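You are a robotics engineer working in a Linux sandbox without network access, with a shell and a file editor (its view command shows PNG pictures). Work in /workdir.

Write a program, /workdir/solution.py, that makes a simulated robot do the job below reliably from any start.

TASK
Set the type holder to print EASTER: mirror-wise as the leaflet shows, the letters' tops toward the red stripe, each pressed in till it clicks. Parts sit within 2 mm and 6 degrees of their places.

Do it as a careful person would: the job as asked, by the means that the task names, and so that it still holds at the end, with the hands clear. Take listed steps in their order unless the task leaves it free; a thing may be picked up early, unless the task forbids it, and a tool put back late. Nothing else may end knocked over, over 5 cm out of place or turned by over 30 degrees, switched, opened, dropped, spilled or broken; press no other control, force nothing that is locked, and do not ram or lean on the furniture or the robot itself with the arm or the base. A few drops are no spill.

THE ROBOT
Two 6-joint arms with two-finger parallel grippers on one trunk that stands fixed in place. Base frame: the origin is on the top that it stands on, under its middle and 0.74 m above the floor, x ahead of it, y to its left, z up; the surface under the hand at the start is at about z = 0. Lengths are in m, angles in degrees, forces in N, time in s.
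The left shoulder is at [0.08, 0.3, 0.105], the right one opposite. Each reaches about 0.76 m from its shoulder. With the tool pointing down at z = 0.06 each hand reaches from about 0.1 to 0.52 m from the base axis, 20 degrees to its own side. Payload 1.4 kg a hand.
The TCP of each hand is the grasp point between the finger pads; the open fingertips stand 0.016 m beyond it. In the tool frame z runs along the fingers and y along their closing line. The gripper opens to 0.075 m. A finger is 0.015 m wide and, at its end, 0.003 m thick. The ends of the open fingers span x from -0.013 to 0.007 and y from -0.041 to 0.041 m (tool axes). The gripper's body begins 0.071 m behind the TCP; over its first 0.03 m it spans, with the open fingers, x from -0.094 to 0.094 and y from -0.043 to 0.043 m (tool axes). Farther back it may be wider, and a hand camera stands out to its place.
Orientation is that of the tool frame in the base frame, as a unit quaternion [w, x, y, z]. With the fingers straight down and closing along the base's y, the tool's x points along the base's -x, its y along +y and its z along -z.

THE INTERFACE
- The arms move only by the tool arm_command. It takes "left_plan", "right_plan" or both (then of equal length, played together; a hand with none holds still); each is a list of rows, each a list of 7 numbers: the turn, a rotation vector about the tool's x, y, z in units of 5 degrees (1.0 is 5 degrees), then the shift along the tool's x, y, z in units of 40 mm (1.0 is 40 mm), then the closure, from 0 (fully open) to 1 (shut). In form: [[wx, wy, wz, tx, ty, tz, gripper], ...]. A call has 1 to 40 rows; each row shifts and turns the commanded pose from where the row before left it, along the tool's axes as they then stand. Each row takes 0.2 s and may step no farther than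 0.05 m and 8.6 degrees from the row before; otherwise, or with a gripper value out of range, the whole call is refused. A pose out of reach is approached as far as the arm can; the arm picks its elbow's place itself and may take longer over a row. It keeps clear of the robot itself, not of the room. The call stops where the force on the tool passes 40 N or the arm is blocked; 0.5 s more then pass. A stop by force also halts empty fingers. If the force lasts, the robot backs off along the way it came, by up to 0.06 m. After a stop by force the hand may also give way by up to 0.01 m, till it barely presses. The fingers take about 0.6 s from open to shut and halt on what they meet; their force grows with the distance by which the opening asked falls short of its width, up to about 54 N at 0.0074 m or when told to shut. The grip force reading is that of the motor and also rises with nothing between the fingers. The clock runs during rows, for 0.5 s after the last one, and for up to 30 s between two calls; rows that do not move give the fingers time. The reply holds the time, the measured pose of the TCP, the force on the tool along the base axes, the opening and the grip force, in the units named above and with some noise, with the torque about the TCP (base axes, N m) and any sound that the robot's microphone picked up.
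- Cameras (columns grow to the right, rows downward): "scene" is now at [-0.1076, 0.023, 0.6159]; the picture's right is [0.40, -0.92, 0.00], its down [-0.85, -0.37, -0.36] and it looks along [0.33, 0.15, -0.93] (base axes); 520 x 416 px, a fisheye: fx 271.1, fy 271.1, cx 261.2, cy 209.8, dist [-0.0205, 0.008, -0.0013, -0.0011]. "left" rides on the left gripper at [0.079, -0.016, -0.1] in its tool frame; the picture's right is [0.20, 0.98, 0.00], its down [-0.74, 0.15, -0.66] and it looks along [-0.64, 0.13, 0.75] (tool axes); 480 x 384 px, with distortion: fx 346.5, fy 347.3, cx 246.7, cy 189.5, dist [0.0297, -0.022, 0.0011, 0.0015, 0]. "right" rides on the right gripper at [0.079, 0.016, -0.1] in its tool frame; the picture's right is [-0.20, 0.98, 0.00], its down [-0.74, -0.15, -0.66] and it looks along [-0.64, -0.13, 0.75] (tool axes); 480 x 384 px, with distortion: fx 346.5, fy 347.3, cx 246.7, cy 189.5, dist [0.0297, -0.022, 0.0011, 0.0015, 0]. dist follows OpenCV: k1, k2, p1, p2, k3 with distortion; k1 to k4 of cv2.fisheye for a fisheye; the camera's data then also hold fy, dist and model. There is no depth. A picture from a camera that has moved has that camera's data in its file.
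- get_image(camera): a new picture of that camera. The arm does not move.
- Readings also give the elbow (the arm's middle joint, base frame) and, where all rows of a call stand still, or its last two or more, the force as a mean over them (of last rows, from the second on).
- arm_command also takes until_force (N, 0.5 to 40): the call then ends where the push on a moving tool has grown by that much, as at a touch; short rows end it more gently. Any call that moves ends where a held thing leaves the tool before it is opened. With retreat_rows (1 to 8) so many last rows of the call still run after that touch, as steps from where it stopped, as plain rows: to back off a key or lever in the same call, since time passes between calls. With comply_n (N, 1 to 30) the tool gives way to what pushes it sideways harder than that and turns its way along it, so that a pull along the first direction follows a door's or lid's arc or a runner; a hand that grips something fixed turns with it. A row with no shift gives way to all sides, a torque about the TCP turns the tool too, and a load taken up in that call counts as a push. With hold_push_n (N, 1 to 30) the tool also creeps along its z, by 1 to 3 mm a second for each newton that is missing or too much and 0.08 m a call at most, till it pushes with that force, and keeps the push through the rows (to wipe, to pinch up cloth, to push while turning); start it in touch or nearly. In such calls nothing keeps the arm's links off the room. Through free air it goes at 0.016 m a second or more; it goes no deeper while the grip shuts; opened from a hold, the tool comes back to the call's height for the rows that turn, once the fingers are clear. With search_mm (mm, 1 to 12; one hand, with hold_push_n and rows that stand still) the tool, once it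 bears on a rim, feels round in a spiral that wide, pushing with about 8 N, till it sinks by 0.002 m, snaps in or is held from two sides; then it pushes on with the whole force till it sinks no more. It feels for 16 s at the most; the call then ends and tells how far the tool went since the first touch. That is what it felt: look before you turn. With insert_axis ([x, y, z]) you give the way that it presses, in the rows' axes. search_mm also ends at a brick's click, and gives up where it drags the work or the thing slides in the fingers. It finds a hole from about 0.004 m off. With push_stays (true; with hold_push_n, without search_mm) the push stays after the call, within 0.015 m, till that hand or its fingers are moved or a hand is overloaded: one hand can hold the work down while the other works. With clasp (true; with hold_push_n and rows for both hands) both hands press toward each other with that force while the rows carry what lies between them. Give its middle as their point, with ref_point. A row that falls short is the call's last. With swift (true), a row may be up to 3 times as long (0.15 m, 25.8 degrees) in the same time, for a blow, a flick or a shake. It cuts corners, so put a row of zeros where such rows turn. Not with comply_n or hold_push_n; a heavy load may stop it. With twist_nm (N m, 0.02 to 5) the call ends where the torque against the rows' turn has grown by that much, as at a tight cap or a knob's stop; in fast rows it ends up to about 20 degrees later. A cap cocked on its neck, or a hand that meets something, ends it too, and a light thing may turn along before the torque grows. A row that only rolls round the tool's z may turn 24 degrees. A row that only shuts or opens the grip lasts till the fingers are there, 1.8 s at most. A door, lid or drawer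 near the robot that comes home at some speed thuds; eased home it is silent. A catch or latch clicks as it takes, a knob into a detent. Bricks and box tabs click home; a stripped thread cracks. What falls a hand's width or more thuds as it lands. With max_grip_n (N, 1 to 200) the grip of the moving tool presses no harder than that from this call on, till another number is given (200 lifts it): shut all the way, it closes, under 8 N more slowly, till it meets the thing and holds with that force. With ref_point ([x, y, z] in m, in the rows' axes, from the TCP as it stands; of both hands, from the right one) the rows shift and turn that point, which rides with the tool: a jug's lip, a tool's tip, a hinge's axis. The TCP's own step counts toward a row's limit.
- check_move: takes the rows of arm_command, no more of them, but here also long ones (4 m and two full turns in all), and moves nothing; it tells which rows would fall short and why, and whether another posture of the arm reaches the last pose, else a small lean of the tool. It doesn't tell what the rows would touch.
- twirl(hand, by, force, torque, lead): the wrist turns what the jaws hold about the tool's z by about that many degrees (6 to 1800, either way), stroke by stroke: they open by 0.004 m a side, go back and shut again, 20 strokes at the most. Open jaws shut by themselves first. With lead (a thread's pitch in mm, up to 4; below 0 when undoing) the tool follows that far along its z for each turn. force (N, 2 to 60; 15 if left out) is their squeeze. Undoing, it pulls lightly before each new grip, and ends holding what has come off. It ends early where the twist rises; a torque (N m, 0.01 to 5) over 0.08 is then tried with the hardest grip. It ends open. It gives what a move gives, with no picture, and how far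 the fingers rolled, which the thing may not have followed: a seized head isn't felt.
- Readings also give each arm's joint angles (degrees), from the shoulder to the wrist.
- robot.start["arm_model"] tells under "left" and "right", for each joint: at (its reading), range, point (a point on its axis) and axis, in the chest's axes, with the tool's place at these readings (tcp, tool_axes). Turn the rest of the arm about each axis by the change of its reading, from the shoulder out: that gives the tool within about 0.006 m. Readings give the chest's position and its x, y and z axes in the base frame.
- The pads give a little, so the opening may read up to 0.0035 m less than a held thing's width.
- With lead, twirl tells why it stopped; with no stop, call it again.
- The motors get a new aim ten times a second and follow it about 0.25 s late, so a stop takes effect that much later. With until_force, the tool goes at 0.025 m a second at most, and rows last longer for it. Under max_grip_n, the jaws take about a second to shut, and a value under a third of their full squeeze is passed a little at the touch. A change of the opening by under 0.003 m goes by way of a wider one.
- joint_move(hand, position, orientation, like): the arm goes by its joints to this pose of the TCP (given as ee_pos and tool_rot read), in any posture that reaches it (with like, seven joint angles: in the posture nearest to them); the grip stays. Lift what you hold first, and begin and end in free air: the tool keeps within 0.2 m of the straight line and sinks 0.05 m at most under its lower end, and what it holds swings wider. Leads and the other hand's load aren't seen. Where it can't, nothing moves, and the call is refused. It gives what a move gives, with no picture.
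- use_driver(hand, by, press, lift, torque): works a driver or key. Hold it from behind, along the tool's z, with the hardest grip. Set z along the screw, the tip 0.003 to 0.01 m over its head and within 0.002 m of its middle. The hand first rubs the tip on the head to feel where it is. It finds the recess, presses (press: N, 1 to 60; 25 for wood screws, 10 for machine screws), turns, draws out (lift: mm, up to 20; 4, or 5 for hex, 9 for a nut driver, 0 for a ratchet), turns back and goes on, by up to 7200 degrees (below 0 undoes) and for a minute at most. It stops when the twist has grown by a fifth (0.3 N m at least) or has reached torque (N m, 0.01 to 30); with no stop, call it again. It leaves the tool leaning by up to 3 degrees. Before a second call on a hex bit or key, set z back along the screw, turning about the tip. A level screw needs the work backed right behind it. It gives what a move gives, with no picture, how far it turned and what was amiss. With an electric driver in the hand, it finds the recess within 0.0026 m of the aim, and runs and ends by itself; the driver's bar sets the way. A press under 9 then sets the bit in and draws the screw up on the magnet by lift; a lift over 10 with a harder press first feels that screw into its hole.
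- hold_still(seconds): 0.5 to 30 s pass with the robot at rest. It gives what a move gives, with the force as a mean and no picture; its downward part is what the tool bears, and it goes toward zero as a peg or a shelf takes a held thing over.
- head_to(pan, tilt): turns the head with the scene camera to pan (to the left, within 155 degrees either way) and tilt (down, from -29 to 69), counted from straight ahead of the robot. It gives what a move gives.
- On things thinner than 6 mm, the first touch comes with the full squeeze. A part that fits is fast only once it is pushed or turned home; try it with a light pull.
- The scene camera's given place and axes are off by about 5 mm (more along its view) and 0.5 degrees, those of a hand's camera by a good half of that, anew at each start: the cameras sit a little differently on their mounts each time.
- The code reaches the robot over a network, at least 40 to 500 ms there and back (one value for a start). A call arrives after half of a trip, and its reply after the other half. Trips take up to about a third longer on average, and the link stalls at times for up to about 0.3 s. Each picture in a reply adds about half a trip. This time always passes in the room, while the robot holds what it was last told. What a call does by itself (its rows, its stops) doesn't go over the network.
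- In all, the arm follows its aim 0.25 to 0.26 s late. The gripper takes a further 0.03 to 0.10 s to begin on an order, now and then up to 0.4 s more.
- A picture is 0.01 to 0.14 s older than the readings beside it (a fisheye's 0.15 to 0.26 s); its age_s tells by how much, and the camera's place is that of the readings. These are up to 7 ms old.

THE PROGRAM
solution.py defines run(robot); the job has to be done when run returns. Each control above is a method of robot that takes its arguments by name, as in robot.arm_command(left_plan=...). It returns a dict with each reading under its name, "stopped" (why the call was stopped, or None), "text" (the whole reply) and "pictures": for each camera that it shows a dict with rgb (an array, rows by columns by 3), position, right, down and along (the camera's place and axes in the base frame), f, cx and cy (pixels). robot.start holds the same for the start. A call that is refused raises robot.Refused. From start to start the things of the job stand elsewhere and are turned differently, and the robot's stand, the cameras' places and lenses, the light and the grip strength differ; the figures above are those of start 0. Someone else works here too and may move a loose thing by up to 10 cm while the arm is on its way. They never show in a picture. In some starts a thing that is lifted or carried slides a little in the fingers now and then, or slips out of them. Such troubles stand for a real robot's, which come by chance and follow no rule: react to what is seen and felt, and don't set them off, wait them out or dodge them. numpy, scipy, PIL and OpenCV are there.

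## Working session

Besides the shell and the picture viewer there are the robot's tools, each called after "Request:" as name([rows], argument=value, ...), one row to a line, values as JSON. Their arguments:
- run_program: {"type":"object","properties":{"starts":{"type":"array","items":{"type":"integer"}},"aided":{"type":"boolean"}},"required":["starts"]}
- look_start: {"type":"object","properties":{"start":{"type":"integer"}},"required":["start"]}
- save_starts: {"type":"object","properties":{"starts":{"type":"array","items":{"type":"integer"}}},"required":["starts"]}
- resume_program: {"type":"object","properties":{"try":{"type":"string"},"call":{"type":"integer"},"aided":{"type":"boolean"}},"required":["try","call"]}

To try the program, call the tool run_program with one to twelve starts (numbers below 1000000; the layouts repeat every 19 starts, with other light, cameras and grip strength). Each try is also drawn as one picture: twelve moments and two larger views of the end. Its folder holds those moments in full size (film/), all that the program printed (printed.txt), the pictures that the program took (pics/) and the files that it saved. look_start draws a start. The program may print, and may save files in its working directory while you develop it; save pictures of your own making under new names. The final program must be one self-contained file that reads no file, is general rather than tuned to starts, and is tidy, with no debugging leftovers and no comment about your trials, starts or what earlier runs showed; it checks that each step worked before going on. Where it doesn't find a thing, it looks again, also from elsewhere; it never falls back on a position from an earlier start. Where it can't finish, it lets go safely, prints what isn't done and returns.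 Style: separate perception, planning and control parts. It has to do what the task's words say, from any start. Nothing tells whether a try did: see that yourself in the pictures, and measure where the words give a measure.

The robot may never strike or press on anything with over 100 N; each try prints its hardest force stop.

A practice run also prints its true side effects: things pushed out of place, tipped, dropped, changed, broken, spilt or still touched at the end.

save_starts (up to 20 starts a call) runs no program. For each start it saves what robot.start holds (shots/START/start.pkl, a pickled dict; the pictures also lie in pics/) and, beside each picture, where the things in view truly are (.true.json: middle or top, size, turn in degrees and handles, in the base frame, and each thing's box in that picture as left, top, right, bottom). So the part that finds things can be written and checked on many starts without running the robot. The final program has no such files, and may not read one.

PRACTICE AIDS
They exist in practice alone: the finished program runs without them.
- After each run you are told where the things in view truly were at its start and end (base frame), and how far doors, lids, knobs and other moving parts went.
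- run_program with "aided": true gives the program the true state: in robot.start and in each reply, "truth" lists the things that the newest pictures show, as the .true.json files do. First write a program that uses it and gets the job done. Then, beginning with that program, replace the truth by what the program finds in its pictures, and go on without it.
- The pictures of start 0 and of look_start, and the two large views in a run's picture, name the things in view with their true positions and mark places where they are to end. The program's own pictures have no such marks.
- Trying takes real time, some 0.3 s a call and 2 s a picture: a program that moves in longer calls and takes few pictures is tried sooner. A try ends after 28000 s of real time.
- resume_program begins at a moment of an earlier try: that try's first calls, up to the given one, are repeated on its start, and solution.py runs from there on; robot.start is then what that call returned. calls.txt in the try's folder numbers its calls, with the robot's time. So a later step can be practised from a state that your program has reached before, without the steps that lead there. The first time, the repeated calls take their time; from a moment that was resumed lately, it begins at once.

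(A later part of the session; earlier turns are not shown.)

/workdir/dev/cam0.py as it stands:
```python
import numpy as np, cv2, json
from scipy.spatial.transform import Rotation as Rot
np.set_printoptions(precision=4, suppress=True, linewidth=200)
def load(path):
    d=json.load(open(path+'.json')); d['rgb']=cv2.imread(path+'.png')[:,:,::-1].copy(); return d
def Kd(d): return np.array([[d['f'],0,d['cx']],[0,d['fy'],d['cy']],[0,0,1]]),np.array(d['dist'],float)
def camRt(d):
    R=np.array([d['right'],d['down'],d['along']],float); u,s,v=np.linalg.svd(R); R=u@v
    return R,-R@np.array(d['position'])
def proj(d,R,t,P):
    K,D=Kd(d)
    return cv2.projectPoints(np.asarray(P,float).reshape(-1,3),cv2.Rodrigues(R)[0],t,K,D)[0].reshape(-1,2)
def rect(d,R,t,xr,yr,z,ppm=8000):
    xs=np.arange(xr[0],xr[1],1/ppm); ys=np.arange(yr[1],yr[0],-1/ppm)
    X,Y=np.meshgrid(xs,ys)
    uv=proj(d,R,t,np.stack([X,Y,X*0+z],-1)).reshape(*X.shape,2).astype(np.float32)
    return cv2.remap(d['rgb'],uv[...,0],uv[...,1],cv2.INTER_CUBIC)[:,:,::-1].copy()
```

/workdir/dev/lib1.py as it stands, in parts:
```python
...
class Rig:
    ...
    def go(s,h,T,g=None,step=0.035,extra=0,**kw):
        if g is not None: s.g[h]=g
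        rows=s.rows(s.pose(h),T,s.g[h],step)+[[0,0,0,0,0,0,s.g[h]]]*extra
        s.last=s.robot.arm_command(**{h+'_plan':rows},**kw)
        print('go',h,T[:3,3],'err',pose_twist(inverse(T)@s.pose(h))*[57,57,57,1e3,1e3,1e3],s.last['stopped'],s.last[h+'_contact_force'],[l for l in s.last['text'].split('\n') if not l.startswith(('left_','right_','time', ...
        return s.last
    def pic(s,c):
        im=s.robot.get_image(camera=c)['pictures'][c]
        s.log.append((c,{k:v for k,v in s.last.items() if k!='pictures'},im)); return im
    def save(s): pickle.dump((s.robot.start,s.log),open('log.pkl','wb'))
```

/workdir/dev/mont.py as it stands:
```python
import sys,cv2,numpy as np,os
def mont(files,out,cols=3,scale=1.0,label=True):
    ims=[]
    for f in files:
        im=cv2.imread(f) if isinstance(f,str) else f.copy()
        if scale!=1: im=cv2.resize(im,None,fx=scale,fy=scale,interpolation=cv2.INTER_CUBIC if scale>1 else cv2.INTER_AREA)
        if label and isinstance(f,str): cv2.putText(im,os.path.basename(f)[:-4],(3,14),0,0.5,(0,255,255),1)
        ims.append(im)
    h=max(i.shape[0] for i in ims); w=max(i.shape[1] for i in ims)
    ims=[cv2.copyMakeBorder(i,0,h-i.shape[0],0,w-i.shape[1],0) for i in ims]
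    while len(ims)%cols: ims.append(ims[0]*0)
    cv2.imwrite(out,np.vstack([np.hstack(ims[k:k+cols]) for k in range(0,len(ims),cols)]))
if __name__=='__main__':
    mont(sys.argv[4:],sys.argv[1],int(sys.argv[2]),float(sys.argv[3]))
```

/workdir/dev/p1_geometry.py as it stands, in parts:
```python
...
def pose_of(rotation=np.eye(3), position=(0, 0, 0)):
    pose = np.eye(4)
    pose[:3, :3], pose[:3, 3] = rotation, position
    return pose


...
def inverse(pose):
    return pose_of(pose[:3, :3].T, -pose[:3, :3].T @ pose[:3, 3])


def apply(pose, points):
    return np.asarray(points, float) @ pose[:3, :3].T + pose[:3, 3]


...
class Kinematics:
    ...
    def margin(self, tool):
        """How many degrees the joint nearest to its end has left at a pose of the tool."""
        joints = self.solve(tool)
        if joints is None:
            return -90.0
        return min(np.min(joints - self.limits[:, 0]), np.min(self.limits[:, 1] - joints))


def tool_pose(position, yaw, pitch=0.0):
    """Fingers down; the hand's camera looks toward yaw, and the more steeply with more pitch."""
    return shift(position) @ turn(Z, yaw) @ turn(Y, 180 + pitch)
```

Request:
run_program(starts=[0,12,6,7], aided=true)

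```text
start 0: the program ran to its end; ended at 75 s after 66 calls; force stops 0; side effects: none; picture: runs/005_start0/film.png
truly, at the start (base frame, m): letter e block middle [0.199, 0.233, 0.02], turned -18.0 degrees; letter a block middle [0.19, 0.088, 0.02], turned -138.0 degrees; letter s block middle [0.185, -0.109, 0.02], turned -142.0 degrees; letter t block middle [0.376, -0.135, 0.02], turned 75.0 degrees; letter e block middle [0.084, 0.041, 0.014], turned -96.0 degrees; letter r block middle [0.29, 0.152, 0.02], turned -53.0 degrees; letter y block middle [0.34, -0.235, 0.02], turned -90.0 degrees; letter p block middle [0.245, -0.17, 0.02], turned -90.0 degrees; letter stamp leaflet middle [0.557, 0.078, 0.133], turned -93.0 degrees; glue bottle middle [0.63, -0.5, 0.088], turned -110.0 degrees; project board middle [0.29, -0.02, 0.003], turned -90.0 degrees; type holder middle [0.265, -0.02, 0.017], turned -90.0 degrees; masking tape middle [0.52, -0.58, 0.013], turned 110.0 degrees; egg-shaped soap middle [0.22, 0.64, 0.009], turned -170.0 degrees
truly, at the end (base frame, m): letter e block middle [0.199, 0.233, 0.02], turned -18.0 degrees; letter a block middle [0.19, 0.088, 0.02], turned -138.0 degrees; letter s block middle [0.185, -0.109, 0.02], turned -142.0 degrees; letter t block middle [0.376, -0.135, 0.02], turned 75.0 degrees; letter e block middle [0.084, 0.041, 0.014], turned -96.0 degrees; letter r block middle [0.29, 0.152, 0.02], turned -53.0 degrees; letter y block middle [0.34, -0.235, 0.02], turned -90.0 degrees; egg-shaped soap middle [0.22, 0.64, 0.009], turned -170.0 degrees; letter p block middle [0.245, -0.17, 0.02], turned -90.0 degrees; masking tape middle [0.52, -0.58, 0.013], turned 110.0 degrees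; type holder middle [0.265, -0.02, 0.017], turned -90.0 degrees; project board middle [0.29, -0.02, 0.003], turned -90.0 degrees; glue bottle middle [0.63, -0.5, 0.088], turned -110.0 degrees; letter stamp leaflet middle [0.557, 0.078, 0.133], turned -93.0 degrees
-0.519  -1.1232 -0.3731 -4.5459] None [-2.2, -2.7, -1.3] []
go right [ 0.2774 -0.0249  0.1109] err [-0.1536 -0.0984 -0.227   0.3045 -0.9155 -0.5552] None [-0.4, -1.1, -0.6] []
go right [ 0.2929 -0.1177  0.1172] err [ 0.0888  0.545   0.2521  0.852  -1.5551  0.6467] None [-1.6, -1.1, -0.3] []
go right [ 0.2822 -0.0631  0.1133] err [-0.1095 -0.4001  0.0742 -2.1033  3.1864 -1.1511] None [0.6, -0.8, -0.7] []
go right [ 0.27 -0.22  0.11] err [-0.0198  0.1123 -0.1679 -1.649   0.1448  1.1   ] None [1.2, 1.7, 0.6] []
go right [ 0.22 -0.46  0.12] err [-0.1169 -0.3213 -0.0141  1.5031  1.4801  1.1   ] None [-0.8, 1.0, -0.1] []
go left [0.27 0.22 0.11] err [ 0.5083  0.2576  0.0357  3.784  -2.7607 -1.3   ] None [1.2, -0.1, 0.6] []
go left [0.2871 0.0312 0.1333] err [-0.0348  0.0188 -0.2117  2.6655  0.9356  1.7784] None [-0.8, 0.8, -1.4] []
go left [ 0.2773 -0.0043  0.1135] err [-0.0016  0.5284  0.6999  0.2778 -0.4213 -2.4079] None [-1.1, 0.2, -0.3] []
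go left [0.2334 0.0541 0.1394] err [ 0.3581 -0.4927 -0.354  -2.1702 -0.8791  2.4003] None [0.9, -0.6, 0.6] []
go left [0.1665 0.0248 0.1472] err [-0.2243  0.1778 -0.2325  0.5078  1.4199  0.351 ] None [-0.9, 0.1, -0.5] []
go left [0.2252 0.0548 0.1016] err [-0.161  -0.3319  0.1954 -0.1445 -0.1169 -2.9965] None [0.5, -0.1, 0.1] []
go left [0.2545 0.0148 0.0936] err [-0.1743  0.1941  0.2711  1.7503  0.1039  3.3164] None [-1.7, 2.8, -1.2] []
go left [ 0.2445 -0.0517  0.0788] err [ 0.2437  0.1656 -0.2137 -1.7235 -0.1409  0.2914] None [0.2, -0.6, 0.3] []
go left [ 0.2045 -0.0317  0.091 ] err [-0.0978 -0.1886 -0.07   -0.2293  0.0412 -0.1149] None [1.5, -2.1, 1.2] []
go left [ 0.2115 -0.0351  0.1232] err [-0.0619 -0.2126  0.1132  0.9813  0.0206 -1.0512] None [-0.4, 1.1, -0.8] []
go left [ 0.199  -0.07    0.1253] err [ 0.2332  0.3884 -0.2135 -1.0983 -0.8088 -0.674 ] None [-0.2, 1.7, -1.0] []
go left [0.264  0.0057 0.08  ] err [-0.1116 -0.3553 -0.0202 -0.5689  0.2983 -2.1568] None [-0.3, -0.3, 0.6] []
go left [ 0.2324 -0.0318  0.095 ] err [0.1784 0.0982 0.1576 1.2995 0.2617 2.5232] None [0.1, 0.8, 0.5] []
go left [ 0.2627 -0.0499  0.1307] err [-0.1792 -0.2785  0.2654  0.392   0.2464 -0.7615] None [-1.5, 1.0, 0.2] []
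go left [ 0.2502 -0.0028  0.0886] err [-0.424   0.3231 -0.1804  0.0158 -0.9919  1.5701] None [1.5, -0.1, 0.2] []
go left [0.27 0.22 0.11] err [-0.3434 -0.6342 -0.3012  0.9653 -0.5642  0.1   ] None [1.3, -0.3, 0.1] []
go left [0.22 0.36 0.12] err [ 0.044   0.8049 -0.2114  0.2721 -0.9674 -0.1   ] None [0.8, -1.4, -1.6] []

start 12: the program ran to its end; ended at 68 s after 66 calls; force stops 0; side effects: none; picture: runs/005_start12/film.png
truly, at the start (base frame, m): letter e block middle [0.433, -0.11, 0.02], turned -51.0 degrees; letter a block middle [0.173, 0.099, 0.014], turned 92.0 degrees; letter s block middle [0.225, 0.139, 0.02], turned 35.0 degrees; letter t block middle [0.444, 0.14, 0.02], turned -70.0 degrees; letter e block middle [0.247, -0.118, 0.02], turned -149.0 degrees; letter r block middle [0.414, 0.308, 0.02], turned 170.0 degrees; letter y block middle [0.39, -0.185, 0.02], turned -90.0 degrees; letter p block middle [0.295, -0.12, 0.02], turned -90.0 degrees; project board middle [0.34, 0.03, 0.003], turned -90.0 degrees; type holder middle [0.315, 0.03, 0.017], turned -90.0 degrees; masking tape middle [0.57, -0.53, 0.013], turned 110.0 degrees; glue bottle middle [0.68, -0.45, 0.088], turned -110.0 degrees; letter stamp leaflet middle [0.591, -0.003, 0.133], turned -93.0 degrees; egg-shaped soap middle [0.27, 0.69, 0.009], turned -170.0 degrees
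truly, at the end (base frame, m): letter e block middle [0.433, -0.11, 0.02], turned -51.0 degrees; letter a block middle [0.173, 0.099, 0.014], turned 92.0 degrees; letter s block middle [0.225, 0.139, 0.02], turned 35.0 degrees; letter t block middle [0.444, 0.14, 0.02], turned -70.0 degrees; letter e block middle [0.247, -0.118, 0.02], turned -149.0 degrees; letter r block middle [0.414, 0.308, 0.02], turned 170.0 degrees; letter y block middle [0.39, -0.185, 0.02], turned -90.0 degrees; egg-shaped soap middle [0.27, 0.69, 0.009], turned -170.0 degrees; type holder middle [0.315, 0.03, 0.017], turned -90.0 degrees; letter p block middle [0.295, -0.12, 0.02], turned -90.0 degrees; project board middle [0.34, 0.03, 0.003], turned -90.0 degrees; masking tape middle [0.57, -0.53, 0.013], turned 110.0 degrees
.3343 -0.0239 -0.1495  1.021   0.1397  1.5677] None [-0.3, -0.1, 0.6] []
go right [0.3272 0.0155 0.0872] err [ 0.3726 -0.2291  0.0018 -1.7828 -1.2888  0.2475] None [-1.7, -2.1, -0.8] []
go right [ 0.3429 -0.0677  0.1172] err [-0.3657  0.1166  0.0291 -1.055  -0.2574  3.4429] None [0.2, -0.3, -0.5] []
go right [ 0.3322 -0.0131  0.1133] err [ 0.2246 -0.0197  0.196   0.9419  2.5174 -2.2417] None [-0.7, 0.5, -0.8] []
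go right [ 0.27 -0.22  0.11] err [ 0.3565 -0.0529 -0.6167 -4.1526  1.4683 -0.4   ] None [0.5, 0.0, 0.2] []
go right [ 0.22 -0.46  0.12] err [ 0.      0.      0.3854  1.8086 -2.823   0.2   ] None [0.3, 1.0, -0.9] []
go left [0.27 0.22 0.11] err [ 0.2839  0.2972 -0.0766  1.6908 -2.9566 -3.5   ] None [-2.1, 0.5, -0.9] []
go left [0.3371 0.0812 0.1333] err [-0.0945  0.2415 -0.104   1.731  -1.9436 -0.9338] None [0.5, -1.1, 1.1] []
go left [0.3304 0.0879 0.1345] err [-0.069   0.2032  0.4251 -0.821   1.0299  0.494 ] None [-1.3, 1.2, -0.2] []
go left [0.3139 0.1023 0.0867] err [ 0.2077  0.1424  0.0763 -1.2217 -0.197   0.5015] None [0.2, 0.9, 0.4] []
go left [0.2953 0.064  0.1005] err [ 0.4496 -0.5795 -0.1851  0.1542  2.1021 -0.5142] None [-0.1, 0.2, -1.0] []
go left [0.2165 0.0748 0.1472] err [-0.1112  0.0297  0.0044  1.0661 -2.8618  3.3319] None [1.1, -1.0, 1.1] []
go left [0.2752 0.1048 0.1016] err [-0.5442  0.1391 -0.2693  2.6078  0.81   -4.4337] None [-0.2, 0.4, 0.4] []
go left [0.3045 0.0648 0.0936] err [ 0.0181 -0.3403  0.5015  0.5159  0.0179  0.159 ] None [-0.7, 0.8, -0.3] []
go left [ 0.2945 -0.0017  0.0788] err [ 0.1868  0.6302 -0.322  -0.645  -0.8485  2.7381] None [1.5, -0.7, -0.1] []
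go left [ 0.2983 -0.0064  0.0802] err [-0.0285 -0.619   0.2187 -1.9666 -1.1586 -0.9929] None [-0.7, -0.7, -0.8] []
go left [0.3137 0.0226 0.0721] err [ 0.0823  0.0835 -0.2671  0.3846  1.8734 -0.8486] None [-1.5, 0.7, -0.1] []
go left [0.314  0.0557 0.08  ] err [-0.2433  0.2048  0.1935  0.6869 -1.9064  0.8733] None [0.7, -0.6, 0.4] []
go left [0.2824 0.0182 0.095 ] err [-0.1069  0.1536 -0.1724 -0.9873  0.408   1.2866] None [-0.3, 0.2, 0.7] []
go left [0.3127 0.0001 0.1307] err [ 0.3715 -0.4059  0.3356  0.4447  0.2332 -2.0908] None [1.2, -0.8, 1.3] []
go left [0.3002 0.0472 0.0886] err [-0.2065  0.4255 -0.0455  0.3342  0.8815  2.1259] None [0.5, -0.5, -0.5] []
go left [0.27 0.22 0.11] err [-0.5083 -0.2576  0.0357 -1.7688 -1.0589 -2.    ] None [0.1, -0.3, -0.4] []
go left [0.22 0.36 0.12] err [-0.0298  0.3408  0.0158  1.8133  1.2336  0.    ] None [-0.6, -0.1, -1.4] []

start 6: the program ran to its end; ended at 71 s after 66 calls; force stops 0; side effects: none; picture: runs/005_start6/film.png
truly, at the start (base frame, m): letter e block middle [0.183, 0.086, 0.02], turned -60.0 degrees; letter a block middle [0.342, -0.149, 0.02], turned -16.0 degrees; letter s block middle [0.358, 0.039, 0.02], turned -160.0 degrees; letter t block middle [0.182, -0.164, 0.02], turned 148.0 degrees; letter e block middle [0.28, 0.116, 0.02], turned 126.0 degrees; letter r block middle [0.172, -0.044, 0.02], turned 129.0 degrees; letter y block middle [0.34, -0.235, 0.02], turned -90.0 degrees; letter p block middle [0.245, -0.17, 0.02], turned -90.0 degrees; letter stamp leaflet middle [0.556, -0.08, 0.133], turned -88.0 degrees; glue bottle middle [0.63, -0.5, 0.088], turned -110.0 degrees; project board middle [0.29, -0.02, 0.003], turned -90.0 degrees; type holder middle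 [0.265, -0.02, 0.017], turned -90.0 degrees; masking tape middle [0.52, -0.58, 0.013], turned 110.0 degrees; egg-shaped soap middle [0.22, 0.64, 0.009], turned -170.0 degrees
truly, at the end (base frame, m): letter e block middle [0.183, 0.086, 0.02], turned -60.0 degrees; letter a block middle [0.342, -0.149, 0.02], turned -16.0 degrees; letter s block middle [0.358, 0.039, 0.02], turned -160.0 degrees; letter t block middle [0.182, -0.164, 0.02], turned 148.0 degrees; letter e block middle [0.28, 0.116, 0.02], turned 126.0 degrees; letter r block middle [0.172, -0.044, 0.02], turned 129.0 degrees; letter y block middle [0.34, -0.235, 0.02], turned -90.0 degrees; egg-shaped soap middle [0.22, 0.64, 0.009], turned -170.0 degrees; letter p block middle [0.245, -0.17, 0.02], turned -90.0 degrees; masking tape middle [0.52, -0.58, 0.013], turned 110.0 degrees; type holder middle [0.265, -0.02, 0.017], turned -90.0 degrees; project board middle [0.29, -0.02, 0.003], turned -90.0 degrees; glue bottle middle [0.63, -0.5, 0.088], turned -110.0 degrees
.1137 -1.1583  1.0062 -2.1697] None [-0.4, 0.0, -0.9] []
go right [ 0.2774 -0.0249  0.1109] err [ 0.0776  0.0381  0.1746 -0.4748 -1.0316  0.3104] None [0.0, -0.7, 0.0] []
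go right [ 0.2929 -0.1177  0.1172] err [-0.0736  0.2303 -0.0963 -1.0303 -0.9814  0.8133] None [0.0, -0.2, 0.2] []
go right [ 0.2822 -0.0631  0.1133] err [ 0.0301  0.1482  0.2993  0.2126  2.1108 -1.7914] None [0.7, -0.2, 1.0] []
go right [ 0.27 -0.22  0.11] err [-0.1519  0.2047 -0.5046 -2.1444 -0.2484  0.5   ] None [1.0, 0.7, 0.3] []
go right [ 0.22 -0.46  0.12] err [ 0.0291 -0.2532 -0.0141  2.1203 -1.518   0.9   ] None [-0.4, 0.8, -2.1] []
go left [0.27 0.22 0.11] err [ 0.337  -0.0594 -0.4136  0.2398  1.8283 -0.6   ] None [-0.3, 0.0, -0.3] []
go left [0.2871 0.0312 0.1333] err [-0.0705 -0.3386 -0.1027 -1.4461 -0.3301  0.8445] None [0.2, 0.2, 0.8] []
go left [ 0.2773 -0.0043  0.1135] err [-0.1817  0.4082  0.7822 -0.0435  0.4807 -1.9356] None [-0.5, 0.0, -0.3] []
go left [0.2334 0.0541 0.1394] err [ 0.1751  0.0432 -0.4356 -2.2225 -1.1013  2.2055] None [0.0, -0.6, 0.5] []
go left [0.1665 0.0248 0.1472] err [-0.1826  0.1718  0.0164  0.8306  1.5616 -0.1836] None [0.2, -0.9, 1.3] []
go left [0.2252 0.0548 0.1016] err [-0.1154 -0.47   -0.0632 -0.4182 -0.1511 -1.2954] None [-0.1, 0.1, -0.4] []
go left [0.2545 0.0148 0.0936] err [-0.0709  0.1613  0.3867  1.0974 -0.3486  0.3249] None [-1.7, 1.2, -0.5] []
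go left [ 0.2445 -0.0517  0.0788] err [ 0.1439  0.4039 -0.4314 -1.1163  0.377   1.604 ] None [1.1, -1.0, 0.1] []
go left [ 0.2045 -0.0317  0.091 ] err [-0.2062 -0.0743 -0.0462 -1.1032 -0.0741  1.8301] None [-0.3, 0.9, 0.3] []
go left [ 0.2115 -0.0351  0.1232] err [ 0.4113 -0.318   0.308   1.5266  0.5507 -2.7458] None [-0.7, 0.5, 0.5] []
go left [ 0.199  -0.07    0.1253] err [ 0.0163  0.4966 -0.0754  0.3257  0.3417  0.4477] None [-0.9, 0.6, 0.3] []
go left [0.264  0.0057 0.08  ] err [ 0.2075 -0.6405 -0.3546 -0.5676 -0.6471 -1.6506] None [-0.6, -0.4, -0.2] []
go left [ 0.2324 -0.0318  0.095 ] err [-0.0937  0.2676  0.1872  0.1909  0.0422  0.6172] None [0.0, -0.3, -0.7] []
go left [ 0.2627 -0.0499  0.1307] err [ 0.0466 -0.1798  0.1427  0.7401 -0.2115  1.0848] None [-0.5, -0.4, 0.1] []
go left [ 0.2502 -0.0028  0.0886] err [-0.8213  0.1311  0.0046 -0.9875  0.9785  0.7211] None [0.4, -0.5, 0.8] []
go left [0.27 0.22 0.11] err [ 0.1255 -0.6007  0.1479 -0.9915 -1.5546  0.7   ] None [0.3, -1.8, -1.2] []
go left [0.22 0.36 0.12] err [-0.1335  0.2173  0.1294  0.452   0.892   0.2   ] None [0.7, -0.5, -0.4] []

start 7: the program ran to its end; ended at 80 s after 66 calls; force stops 0; side effects: none; picture: runs/005_start7/film.png
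truly, at the start (base frame, m): letter e block middle [0.382, 0.083, 0.02], turned 30.0 degrees; letter a block middle [0.37, -0.176, 0.02], turned 78.0 degrees; letter s block middle [0.374, -0.009, 0.02], turned -20.0 degrees; letter t block middle [0.368, -0.241, 0.02], turned -56.0 degrees; letter e block middle [0.374, -0.099, 0.02], turned -167.0 degrees; letter r block middle [0.427, 0.182, 0.016], turned 79.0 degrees; letter y block middle [0.34, -0.285, 0.02], turned -90.0 degrees; letter p block middle [0.245, -0.22, 0.02], turned -90.0 degrees; project board middle [0.29, -0.07, 0.003], turned -90.0 degrees; type holder middle [0.265, -0.07, 0.017], turned -90.0 degrees; letter stamp leaflet middle [0.556, -0.06, 0.133], turned -91.0 degrees; glue bottle middle [0.63, -0.55, 0.088], turned -110.0 degrees; egg-shaped soap middle [0.22, 0.59, 0.009], turned -170.0 degrees
truly, at the end (base frame, m): letter e block middle [0.382, 0.083, 0.02], turned 30.0 degrees; letter a block middle [0.37, -0.176, 0.02], turned 78.0 degrees; letter s block middle [0.374, -0.009, 0.02], turned -20.0 degrees; letter t block middle [0.368, -0.241, 0.02], turned -56.0 degrees; letter e block middle [0.374, -0.099, 0.02], turned -167.0 degrees; letter r block middle [0.427, 0.182, 0.016], turned 79.0 degrees; letter y block middle [0.34, -0.285, 0.02], turned -90.0 degrees; letter p block middle [0.245, -0.22, 0.02], turned -90.0 degrees; masking tape middle [0.52, -0.63, 0.013], turned 110.0 degrees; type holder middle [0.265, -0.07, 0.017], turned -90.0 degrees; project board middle [0.29, -0.07, 0.003], turned -90.0 degrees; glue bottle middle [0.63, -0.55, 0.088], turned -110.0 degrees
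1.4617 -0.3453  0.6555] None [-0.3, 0.0, -0.7] []
go right [ 0.2711 -0.0985  0.1401] err [ 0.3307 -0.0676 -0.1623 -0.7293 -0.8496  0.0032] None [0.0, 0.1, -0.4] []
go right [ 0.2929 -0.1677  0.1172] err [-0.2564  0.3239  0.2765  0.7361 -0.5777 -2.468 ] None [0.9, 0.6, 1.9] []
go right [ 0.2822 -0.1131  0.1133] err [ 0.6689 -0.1366  0.1013 -1.3289 -0.3148  0.2061] None [0.3, 0.2, 1.2] []
go right [ 0.27 -0.22  0.11] err [ 0.3502  0.6406 -0.3924  0.436  -0.9055  0.1   ] None [0.2, 0.5, 1.0] []
go right [ 0.22 -0.46  0.12] err [-0.0488 -0.4675  0.2391  0.8576 -0.0669 -1.4   ] None [-0.4, -0.3, -0.2] []
go left [0.27 0.22 0.11] err [ 0.2246 -0.0396  0.3924  2.922   0.4263 -4.    ] None [-1.2, 0.6, -1.0] []
go left [ 0.304  -0.0021  0.136 ] err [-0.5746  0.0785 -0.7047  0.1366  2.2221 -0.4473] None [0.9, -0.7, 0.0] []
go left [ 0.2773 -0.0543  0.1135] err [ 0.0542  0.0231  0.5348 -1.7319 -0.9316 -0.5775] None [-0.3, 0.5, -0.8] []
go left [0.2639 0.0023 0.0867] err [ 0.3906  0.2924  0.3101 -1.0054  2.2034  1.482 ] None [0.5, -0.8, 1.0] []
go left [ 0.2301 -0.0309  0.1315] err [-0.25    0.0016 -0.4602  2.6263  0.1775  0.7188] None [-0.5, 1.4, -0.3] []
go left [0.2334 0.0041 0.1394] err [ 0.0413 -0.3895  0.0791 -1.4354 -1.5025 -3.3514] None [-0.5, 0.2, -0.8] []
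go left [ 0.2453 -0.036   0.1005] err [ 0.1408 -0.2291 -0.0632  0.1075  1.1173 -0.7091] None [0.2, 0.9, 0.2] []
go left [ 0.1665 -0.0252  0.1472] err [-0.1883  0.1896 -0.019  -0.8205  0.1123  2.9251] None [-0.4, -0.8, -0.3] []
go left [0.2252 0.0048 0.1016] err [-0.1697 -0.2114 -0.2014  1.4771  1.672  -1.618 ] None [-1.0, 2.1, -0.5] []
go left [ 0.2445 -0.1017  0.0788] err [ 0.0383 -0.0291  0.3877  0.8869  0.42   -0.2843] None [-0.8, 0.8, -1.4] []
go left [ 0.2045 -0.0817  0.091 ] err [ 0.052   0.3902  0.0107  0.3698 -2.7391  2.2518] None [0.1, -0.5, 0.2] []
go left [ 0.264  -0.0443  0.08  ] err [-0.2229 -0.3782 -0.0289  0.8085  1.4679 -1.5368] None [-1.3, 1.5, 0.2] []
go left [ 0.2324 -0.0818  0.095 ] err [ 0.5555  0.3078 -0.2445  0.3912 -0.5885 -1.987 ] None [-0.8, 0.8, -0.7] []
go left [ 0.2627 -0.0999  0.1307] err [-0.3404 -0.4734  0.2449 -0.2015  0.4616  1.7705] None [0.4, 0.4, 0.0] []
go left [ 0.2502 -0.0528  0.0886] err [-0.3706  0.2287 -0.1352  0.6663 -1.9305  2.2742] None [-0.9, 3.4, 0.2] []
go left [0.27 0.22 0.11] err [-0.0594 -0.3369 -0.3012  1.128   0.76   -0.3   ] None [2.3, 0.2, 0.9] []
go left [0.22 0.36 0.12] err [-0.1633  0.5581  0.243   0.8283 -0.6663 -0.2   ] None [-1.3, -0.2, -0.8] []
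```

```bash
cd /workdir; python3 dev/mont.py view/m.png 6 0.66 $(ls runs/005_start0/pics/*right.png | tail -n +2 | head -6) $(ls runs/005_start12/pics/*left.png | tail -n +2 | tail -6) $(ls runs/005_start6/pics/*right.png | tail -6) $(ls runs/005_start7/pics/*left.png | tail -n +2 | head -6); python3 dev/mont.py view/m2.png 4 0.9 $(for s in 0 12 6 7; do ls runs/005_start$s/pics/*scene.png | tail -1; done)
```

```text
(no output)
```

View /workdir/view/m.png

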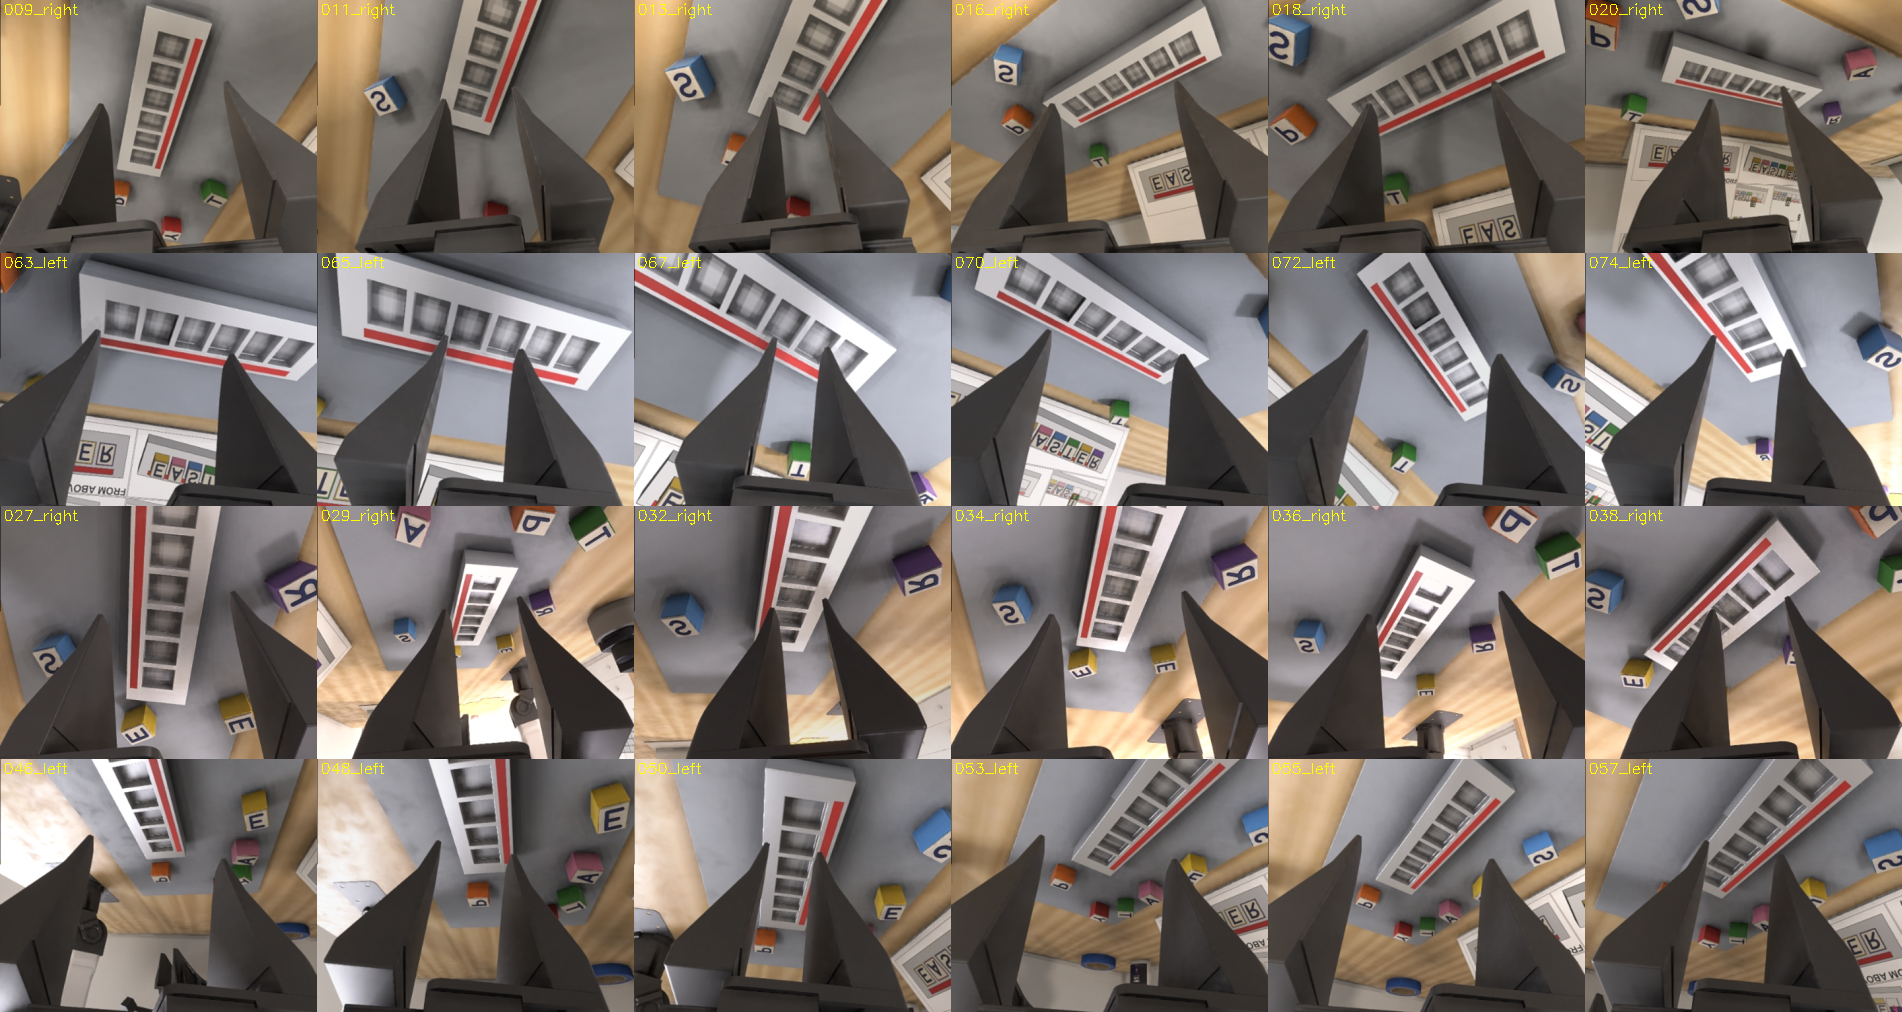

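View /workdir/view/m2.png

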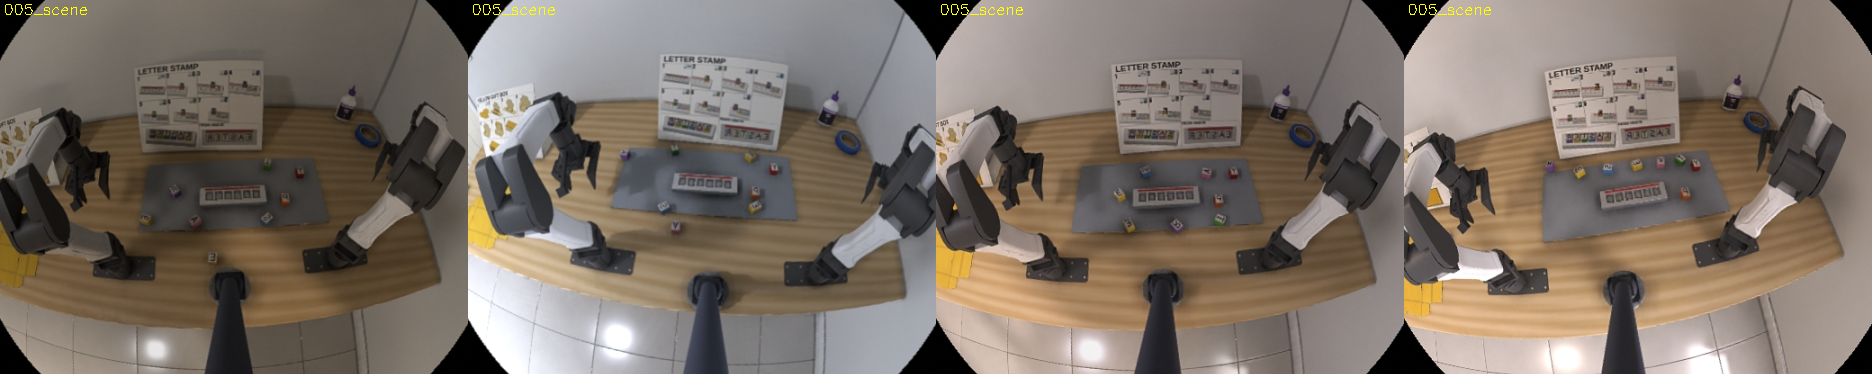

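```bash
cd /workdir; sed -i "s/^        print('go',h,/        dbg('go',h,/" dev/lib1.py; cat >> dev/lib1.py <<'EOF'
def dbg(*a):
    with open('dbg.txt','a') as f: print(*a,file=f)
EOF
cat > dev/e4.py <<'EOF'
def run(robot):
    g=Rig(robot)
    truth=robot.start['truth']
    g.go('left',tool_pose([0.25,0.25,0.14],-30,-10))
    g.go('left',tool_pose([0.26,0.12,0.24],-90,-42))
    for yaw,gr,z in ((0,0,.12),(0,1,.12),(90,0,.12),(90,0.6,.12),(90,0,.145),(-10,0,.145)):
        g.go('right',tool_pose([0.25,-0.12,z],yaw),g=gr,extra=3); g.pic('left'); g.pic('right')
    g.go('right',tool_pose([0.25,-0.22,.12],-90),g=0,extra=3); g.pic('left')
    g.go('left',tool_pose([0.25,0.25,0.14],-30,-10))
    g.go('left',tool_pose([0.22,0.36,0.12],10))
    for gr in (0,0.3,0.5,0.63,0.8,1):
        g.go('left',tool_pose([0.22,0.36,0.12],10),g=gr,extra=4); g.pic('left')
        g.go('right',tool_pose([0.25,-0.3,0.12],10),g=gr,extra=4); g.pic('right')
    for t in truth:
        if t['name'].split()[-1]=='block' and t['name'].split()[1] in 'easrt' and t['centre'][1]<0.02:
            for yaw,pitch in ((10,0),(100,10)):
                T=tool_pose(np.array(t['centre'])+[0,0,0.048],yaw,pitch)
                if g.K['right'].margin(T)>3:
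                    g.go('right',T,g=0.2); g.pic('right')
    g.save()
EOF
cat dev/p1_geometry.py dev/lib1.py dev/e4.py > solution.py
```

```text
(no output)
```

Request:
run_program(starts=[18], aided=true)

```text
start 18: the program ran to its end; ended at 82 s after 68 calls; force stops 0; side effects: none; picture: runs/006_start18/film.png
truly, at the start (base frame, m): letter e block middle [0.204, 0.159, 0.014], turned 7.0 degrees; letter a block middle [0.377, -0.064, 0.02], turned 77.0 degrees; letter s block middle [0.241, -0.155, 0.02], turned -96.0 degrees; letter t block middle [0.377, -0.274, 0.02], turned -126.0 degrees; letter e block middle [0.24, -0.254, 0.02], turned 126.0 degrees; letter r block middle [0.239, -0.043, 0.02], turned -136.0 degrees; letter y block middle [0.39, -0.385, 0.02], turned -90.0 degrees; letter p block middle [0.295, -0.32, 0.02], turned -90.0 degrees; project board middle [0.34, -0.17, 0.003], turned -90.0 degrees; type holder middle [0.315, -0.17, 0.017], turned -90.0 degrees; letter stamp leaflet middle [0.597, -0.047, 0.133], turned -90.0 degrees
truly, at the end (base frame, m): letter e block middle [0.204, 0.159, 0.014], turned 7.0 degrees; letter a block middle [0.377, -0.064, 0.02], turned 77.0 degrees; letter s block middle [0.241, -0.155, 0.02], turned -96.0 degrees; letter e block middle [0.24, -0.254, 0.02], turned 126.0 degrees; letter r block middle [0.239, -0.043, 0.02], turned -136.0 degrees; type holder middle [0.315, -0.17, 0.017], turned -90.0 degrees; project board middle [0.34, -0.17, 0.003], turned -90.0 degrees; egg-shaped soap middle [0.27, 0.49, 0.009], turned -170.0 degrees; letter stamp leaflet middle [0.597, -0.047, 0.133], turned -90.0 degrees
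```

```bash
cd /workdir; python3 - <<'EOF'
import sys,pickle; sys.path.insert(0,'dev')
from p1_geometry import *
from cam0 import camRt,proj
from mont import mont
st,log=pickle.load(open('runs/006_start18/log.pkl','rb'))
ims=[]
for c,r,im in [l for l in log[:13] if l[0]=='left']:
    w=r['right_tool_rot']; T=pose_of(Rotation.from_quat([*w[1:],w[0]]).as_matrix(),r['right_ee_pos'])
    R,t=camRt(im); I=cv2.resize(im['rgb'][:,:,::-1],None,fx=1.3,fy=1.3)
    side=abs(T[0,0])>0.7
    for a in np.arange(-0.1,0.101,0.02):
        for z in np.arange(-0.14,0.021,0.02):
            p=proj(im,R,t,apply(T,[a,0,z] if side else [0,a,z]))[0]*1.3
            cv2.circle(I,(int(p[0]),int(p[1])),2,(0,0,255) if abs(a)<1e-6 or abs(z)<1e-6 else (0,255,0),-1)
    ims.append(I[::-1,::-1].copy())
mont(ims[:6],'view/m.png',3)
EOF
```

```text
(no output)
```

View /workdir/view/m.png

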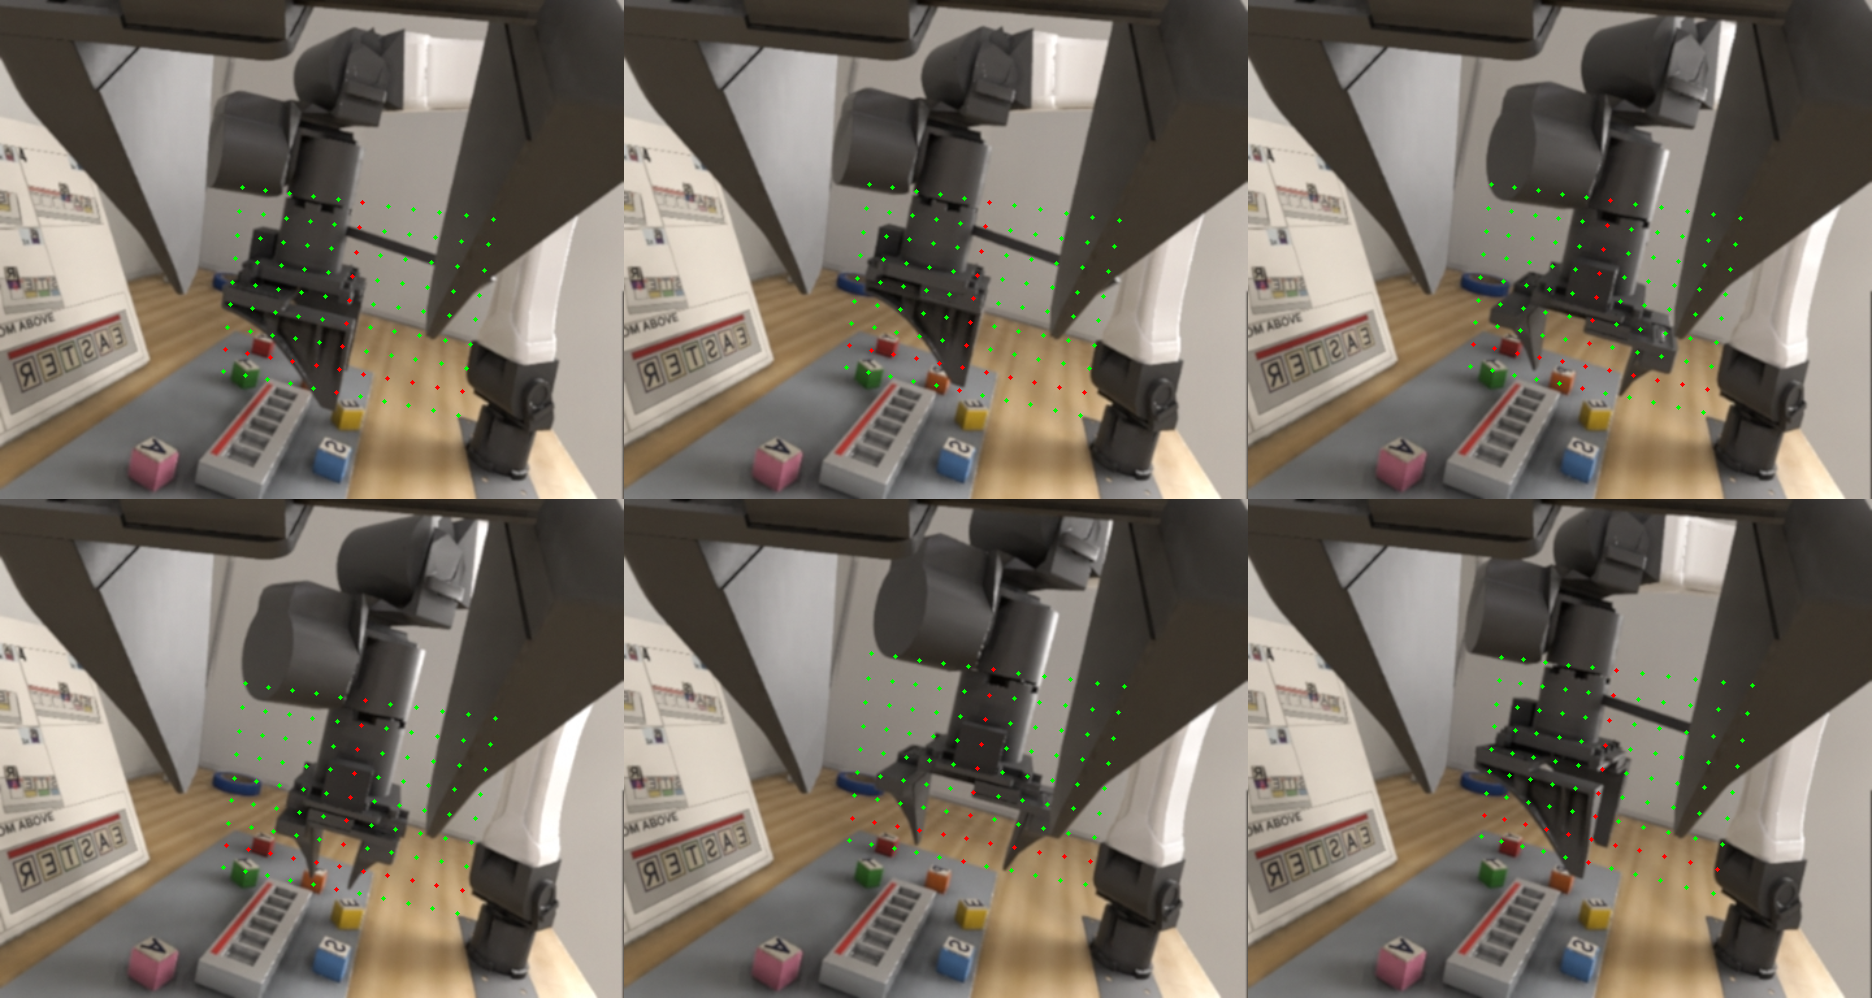

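```bash
cd /workdir; python3 - <<'EOF'
import sys,pickle; sys.path.insert(0,'dev')
from p1_geometry import *
from cam0 import camRt,proj
from mont import mont
np.set_printoptions(precision=2, suppress=True, linewidth=200)
for s in range(0,19,3):
    r=pickle.load(open(f'shots/{s}/start.pkl','rb'))
    for h in ('left','right'):
        w=r[h+'_tool_rot']; T=pose_of(Rotation.from_quat([*w[1:],w[0]]).as_matrix(),r[h+'_ee_pos']); p=r['pictures'][h]
        C=inverse(T)@pose_of(np.array([p['right'],p['down'],p['along']]).T,p['position'])
        print(s,h,C[:3,3]*1e3,C[:3,2],C[:3,0],p['f'],p['cx'],p['cy'],p['dist'][0],end=' | ')
    print()
st,log=pickle.load(open('runs/006_start18/log.pkl','rb'))
ims=[]
for c,r,im in log[13:25]:
    print(c,r[c+'_finger_gap'],end=' ')
for c,r,im in [log[i] for i in (13,19,23,14,20,24)]:
    I=cv2.resize(im['rgb'][80:,:,::-1],None,fx=1.3,fy=1.3)
    ims.append((255*(I/255.)**0.6).astype(np.uint8))
mont(ims[:6],'view/m.png',3)
EOF
```

```text
0 left [ 78.31 -17.1  -99.52] [-0.64  0.13  0.75] [0.2  0.98 0.  ] 346.5 246.7 189.5 0.0297 | 0 right [ 78.94  16.27 -99.91] [-0.64 -0.13  0.75] [-0.2   0.98 -0.  ] 346.5 246.7 189.5 0.0297 | 
3 left [  78.15  -16.71 -100.04] [-0.64  0.13  0.75] [ 0.2   0.98 -0.  ] 346.5 246.7 189.5 0.0297 | 3 right [ 78.93  16.2  -99.76] [-0.64 -0.13  0.75] [-0.2   0.98  0.  ] 346.5 246.7 189.5 0.0297 | 
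6 left [ 78.91 -15.6  -99.68] [-0.64  0.13  0.75] [ 0.2   0.98 -0.  ] 346.5 246.7 189.5 0.0297 | 6 right [ 78.18  16.76 -99.48] [-0.64 -0.13  0.75] [-0.2   0.98  0.  ] 346.5 246.7 189.5 0.0297 | 
9 left [ 78.39 -15.46 -99.94] [-0.64  0.13  0.75] [0.2  0.98 0.  ] 346.5 246.7 189.5 0.0297 | 9 right [ 77.96  16.15 -99.82] [-0.64 -0.14  0.75] [-0.2   0.98  0.  ] 346.5 246.7 189.5 0.0297 | 
12 left [ 79.46 -15.95 -99.94] [-0.64  0.13  0.75] [0.2  0.98 0.  ] 346.5 246.7 189.5 0.0297 | 12 right [ 78.89  16.69 -99.71] [-0.64 -0.13  0.75] [-0.2   0.98  0.  ] 346.5 246.7 189.5 0.0297 | 
15 left [  77.73  -16.4  -100.08] [-0.64  0.13  0.75] [0.2  0.98 0.  ] 346.5 246.7 189.5 0.0297 | 15 right [ 78.59  15.66 -99.68] [-0.64 -0.14  0.75] [-0.2   0.98  0.  ] 346.5 246.7 189.5 0.0297 | 
18 left [ 77.88 -16.96 -99.81] [-0.64  0.13  0.75] [0.2  0.98 0.  ] 346.5 246.7 189.5 0.0297 | 18 right [ 78.75  15.55 -99.91] [-0.64 -0.13  0.75] [-0.2   0.98  0.  ] 346.5 246.7 189.5 0.0297 | 
left 0.0751 right 0.075 left 0.0531 right 0.0532 left 0.0377 right 0.038 left 0.028 right 0.0281 left 0.0153 right 0.0149 left 0.0 right 0.0 
```

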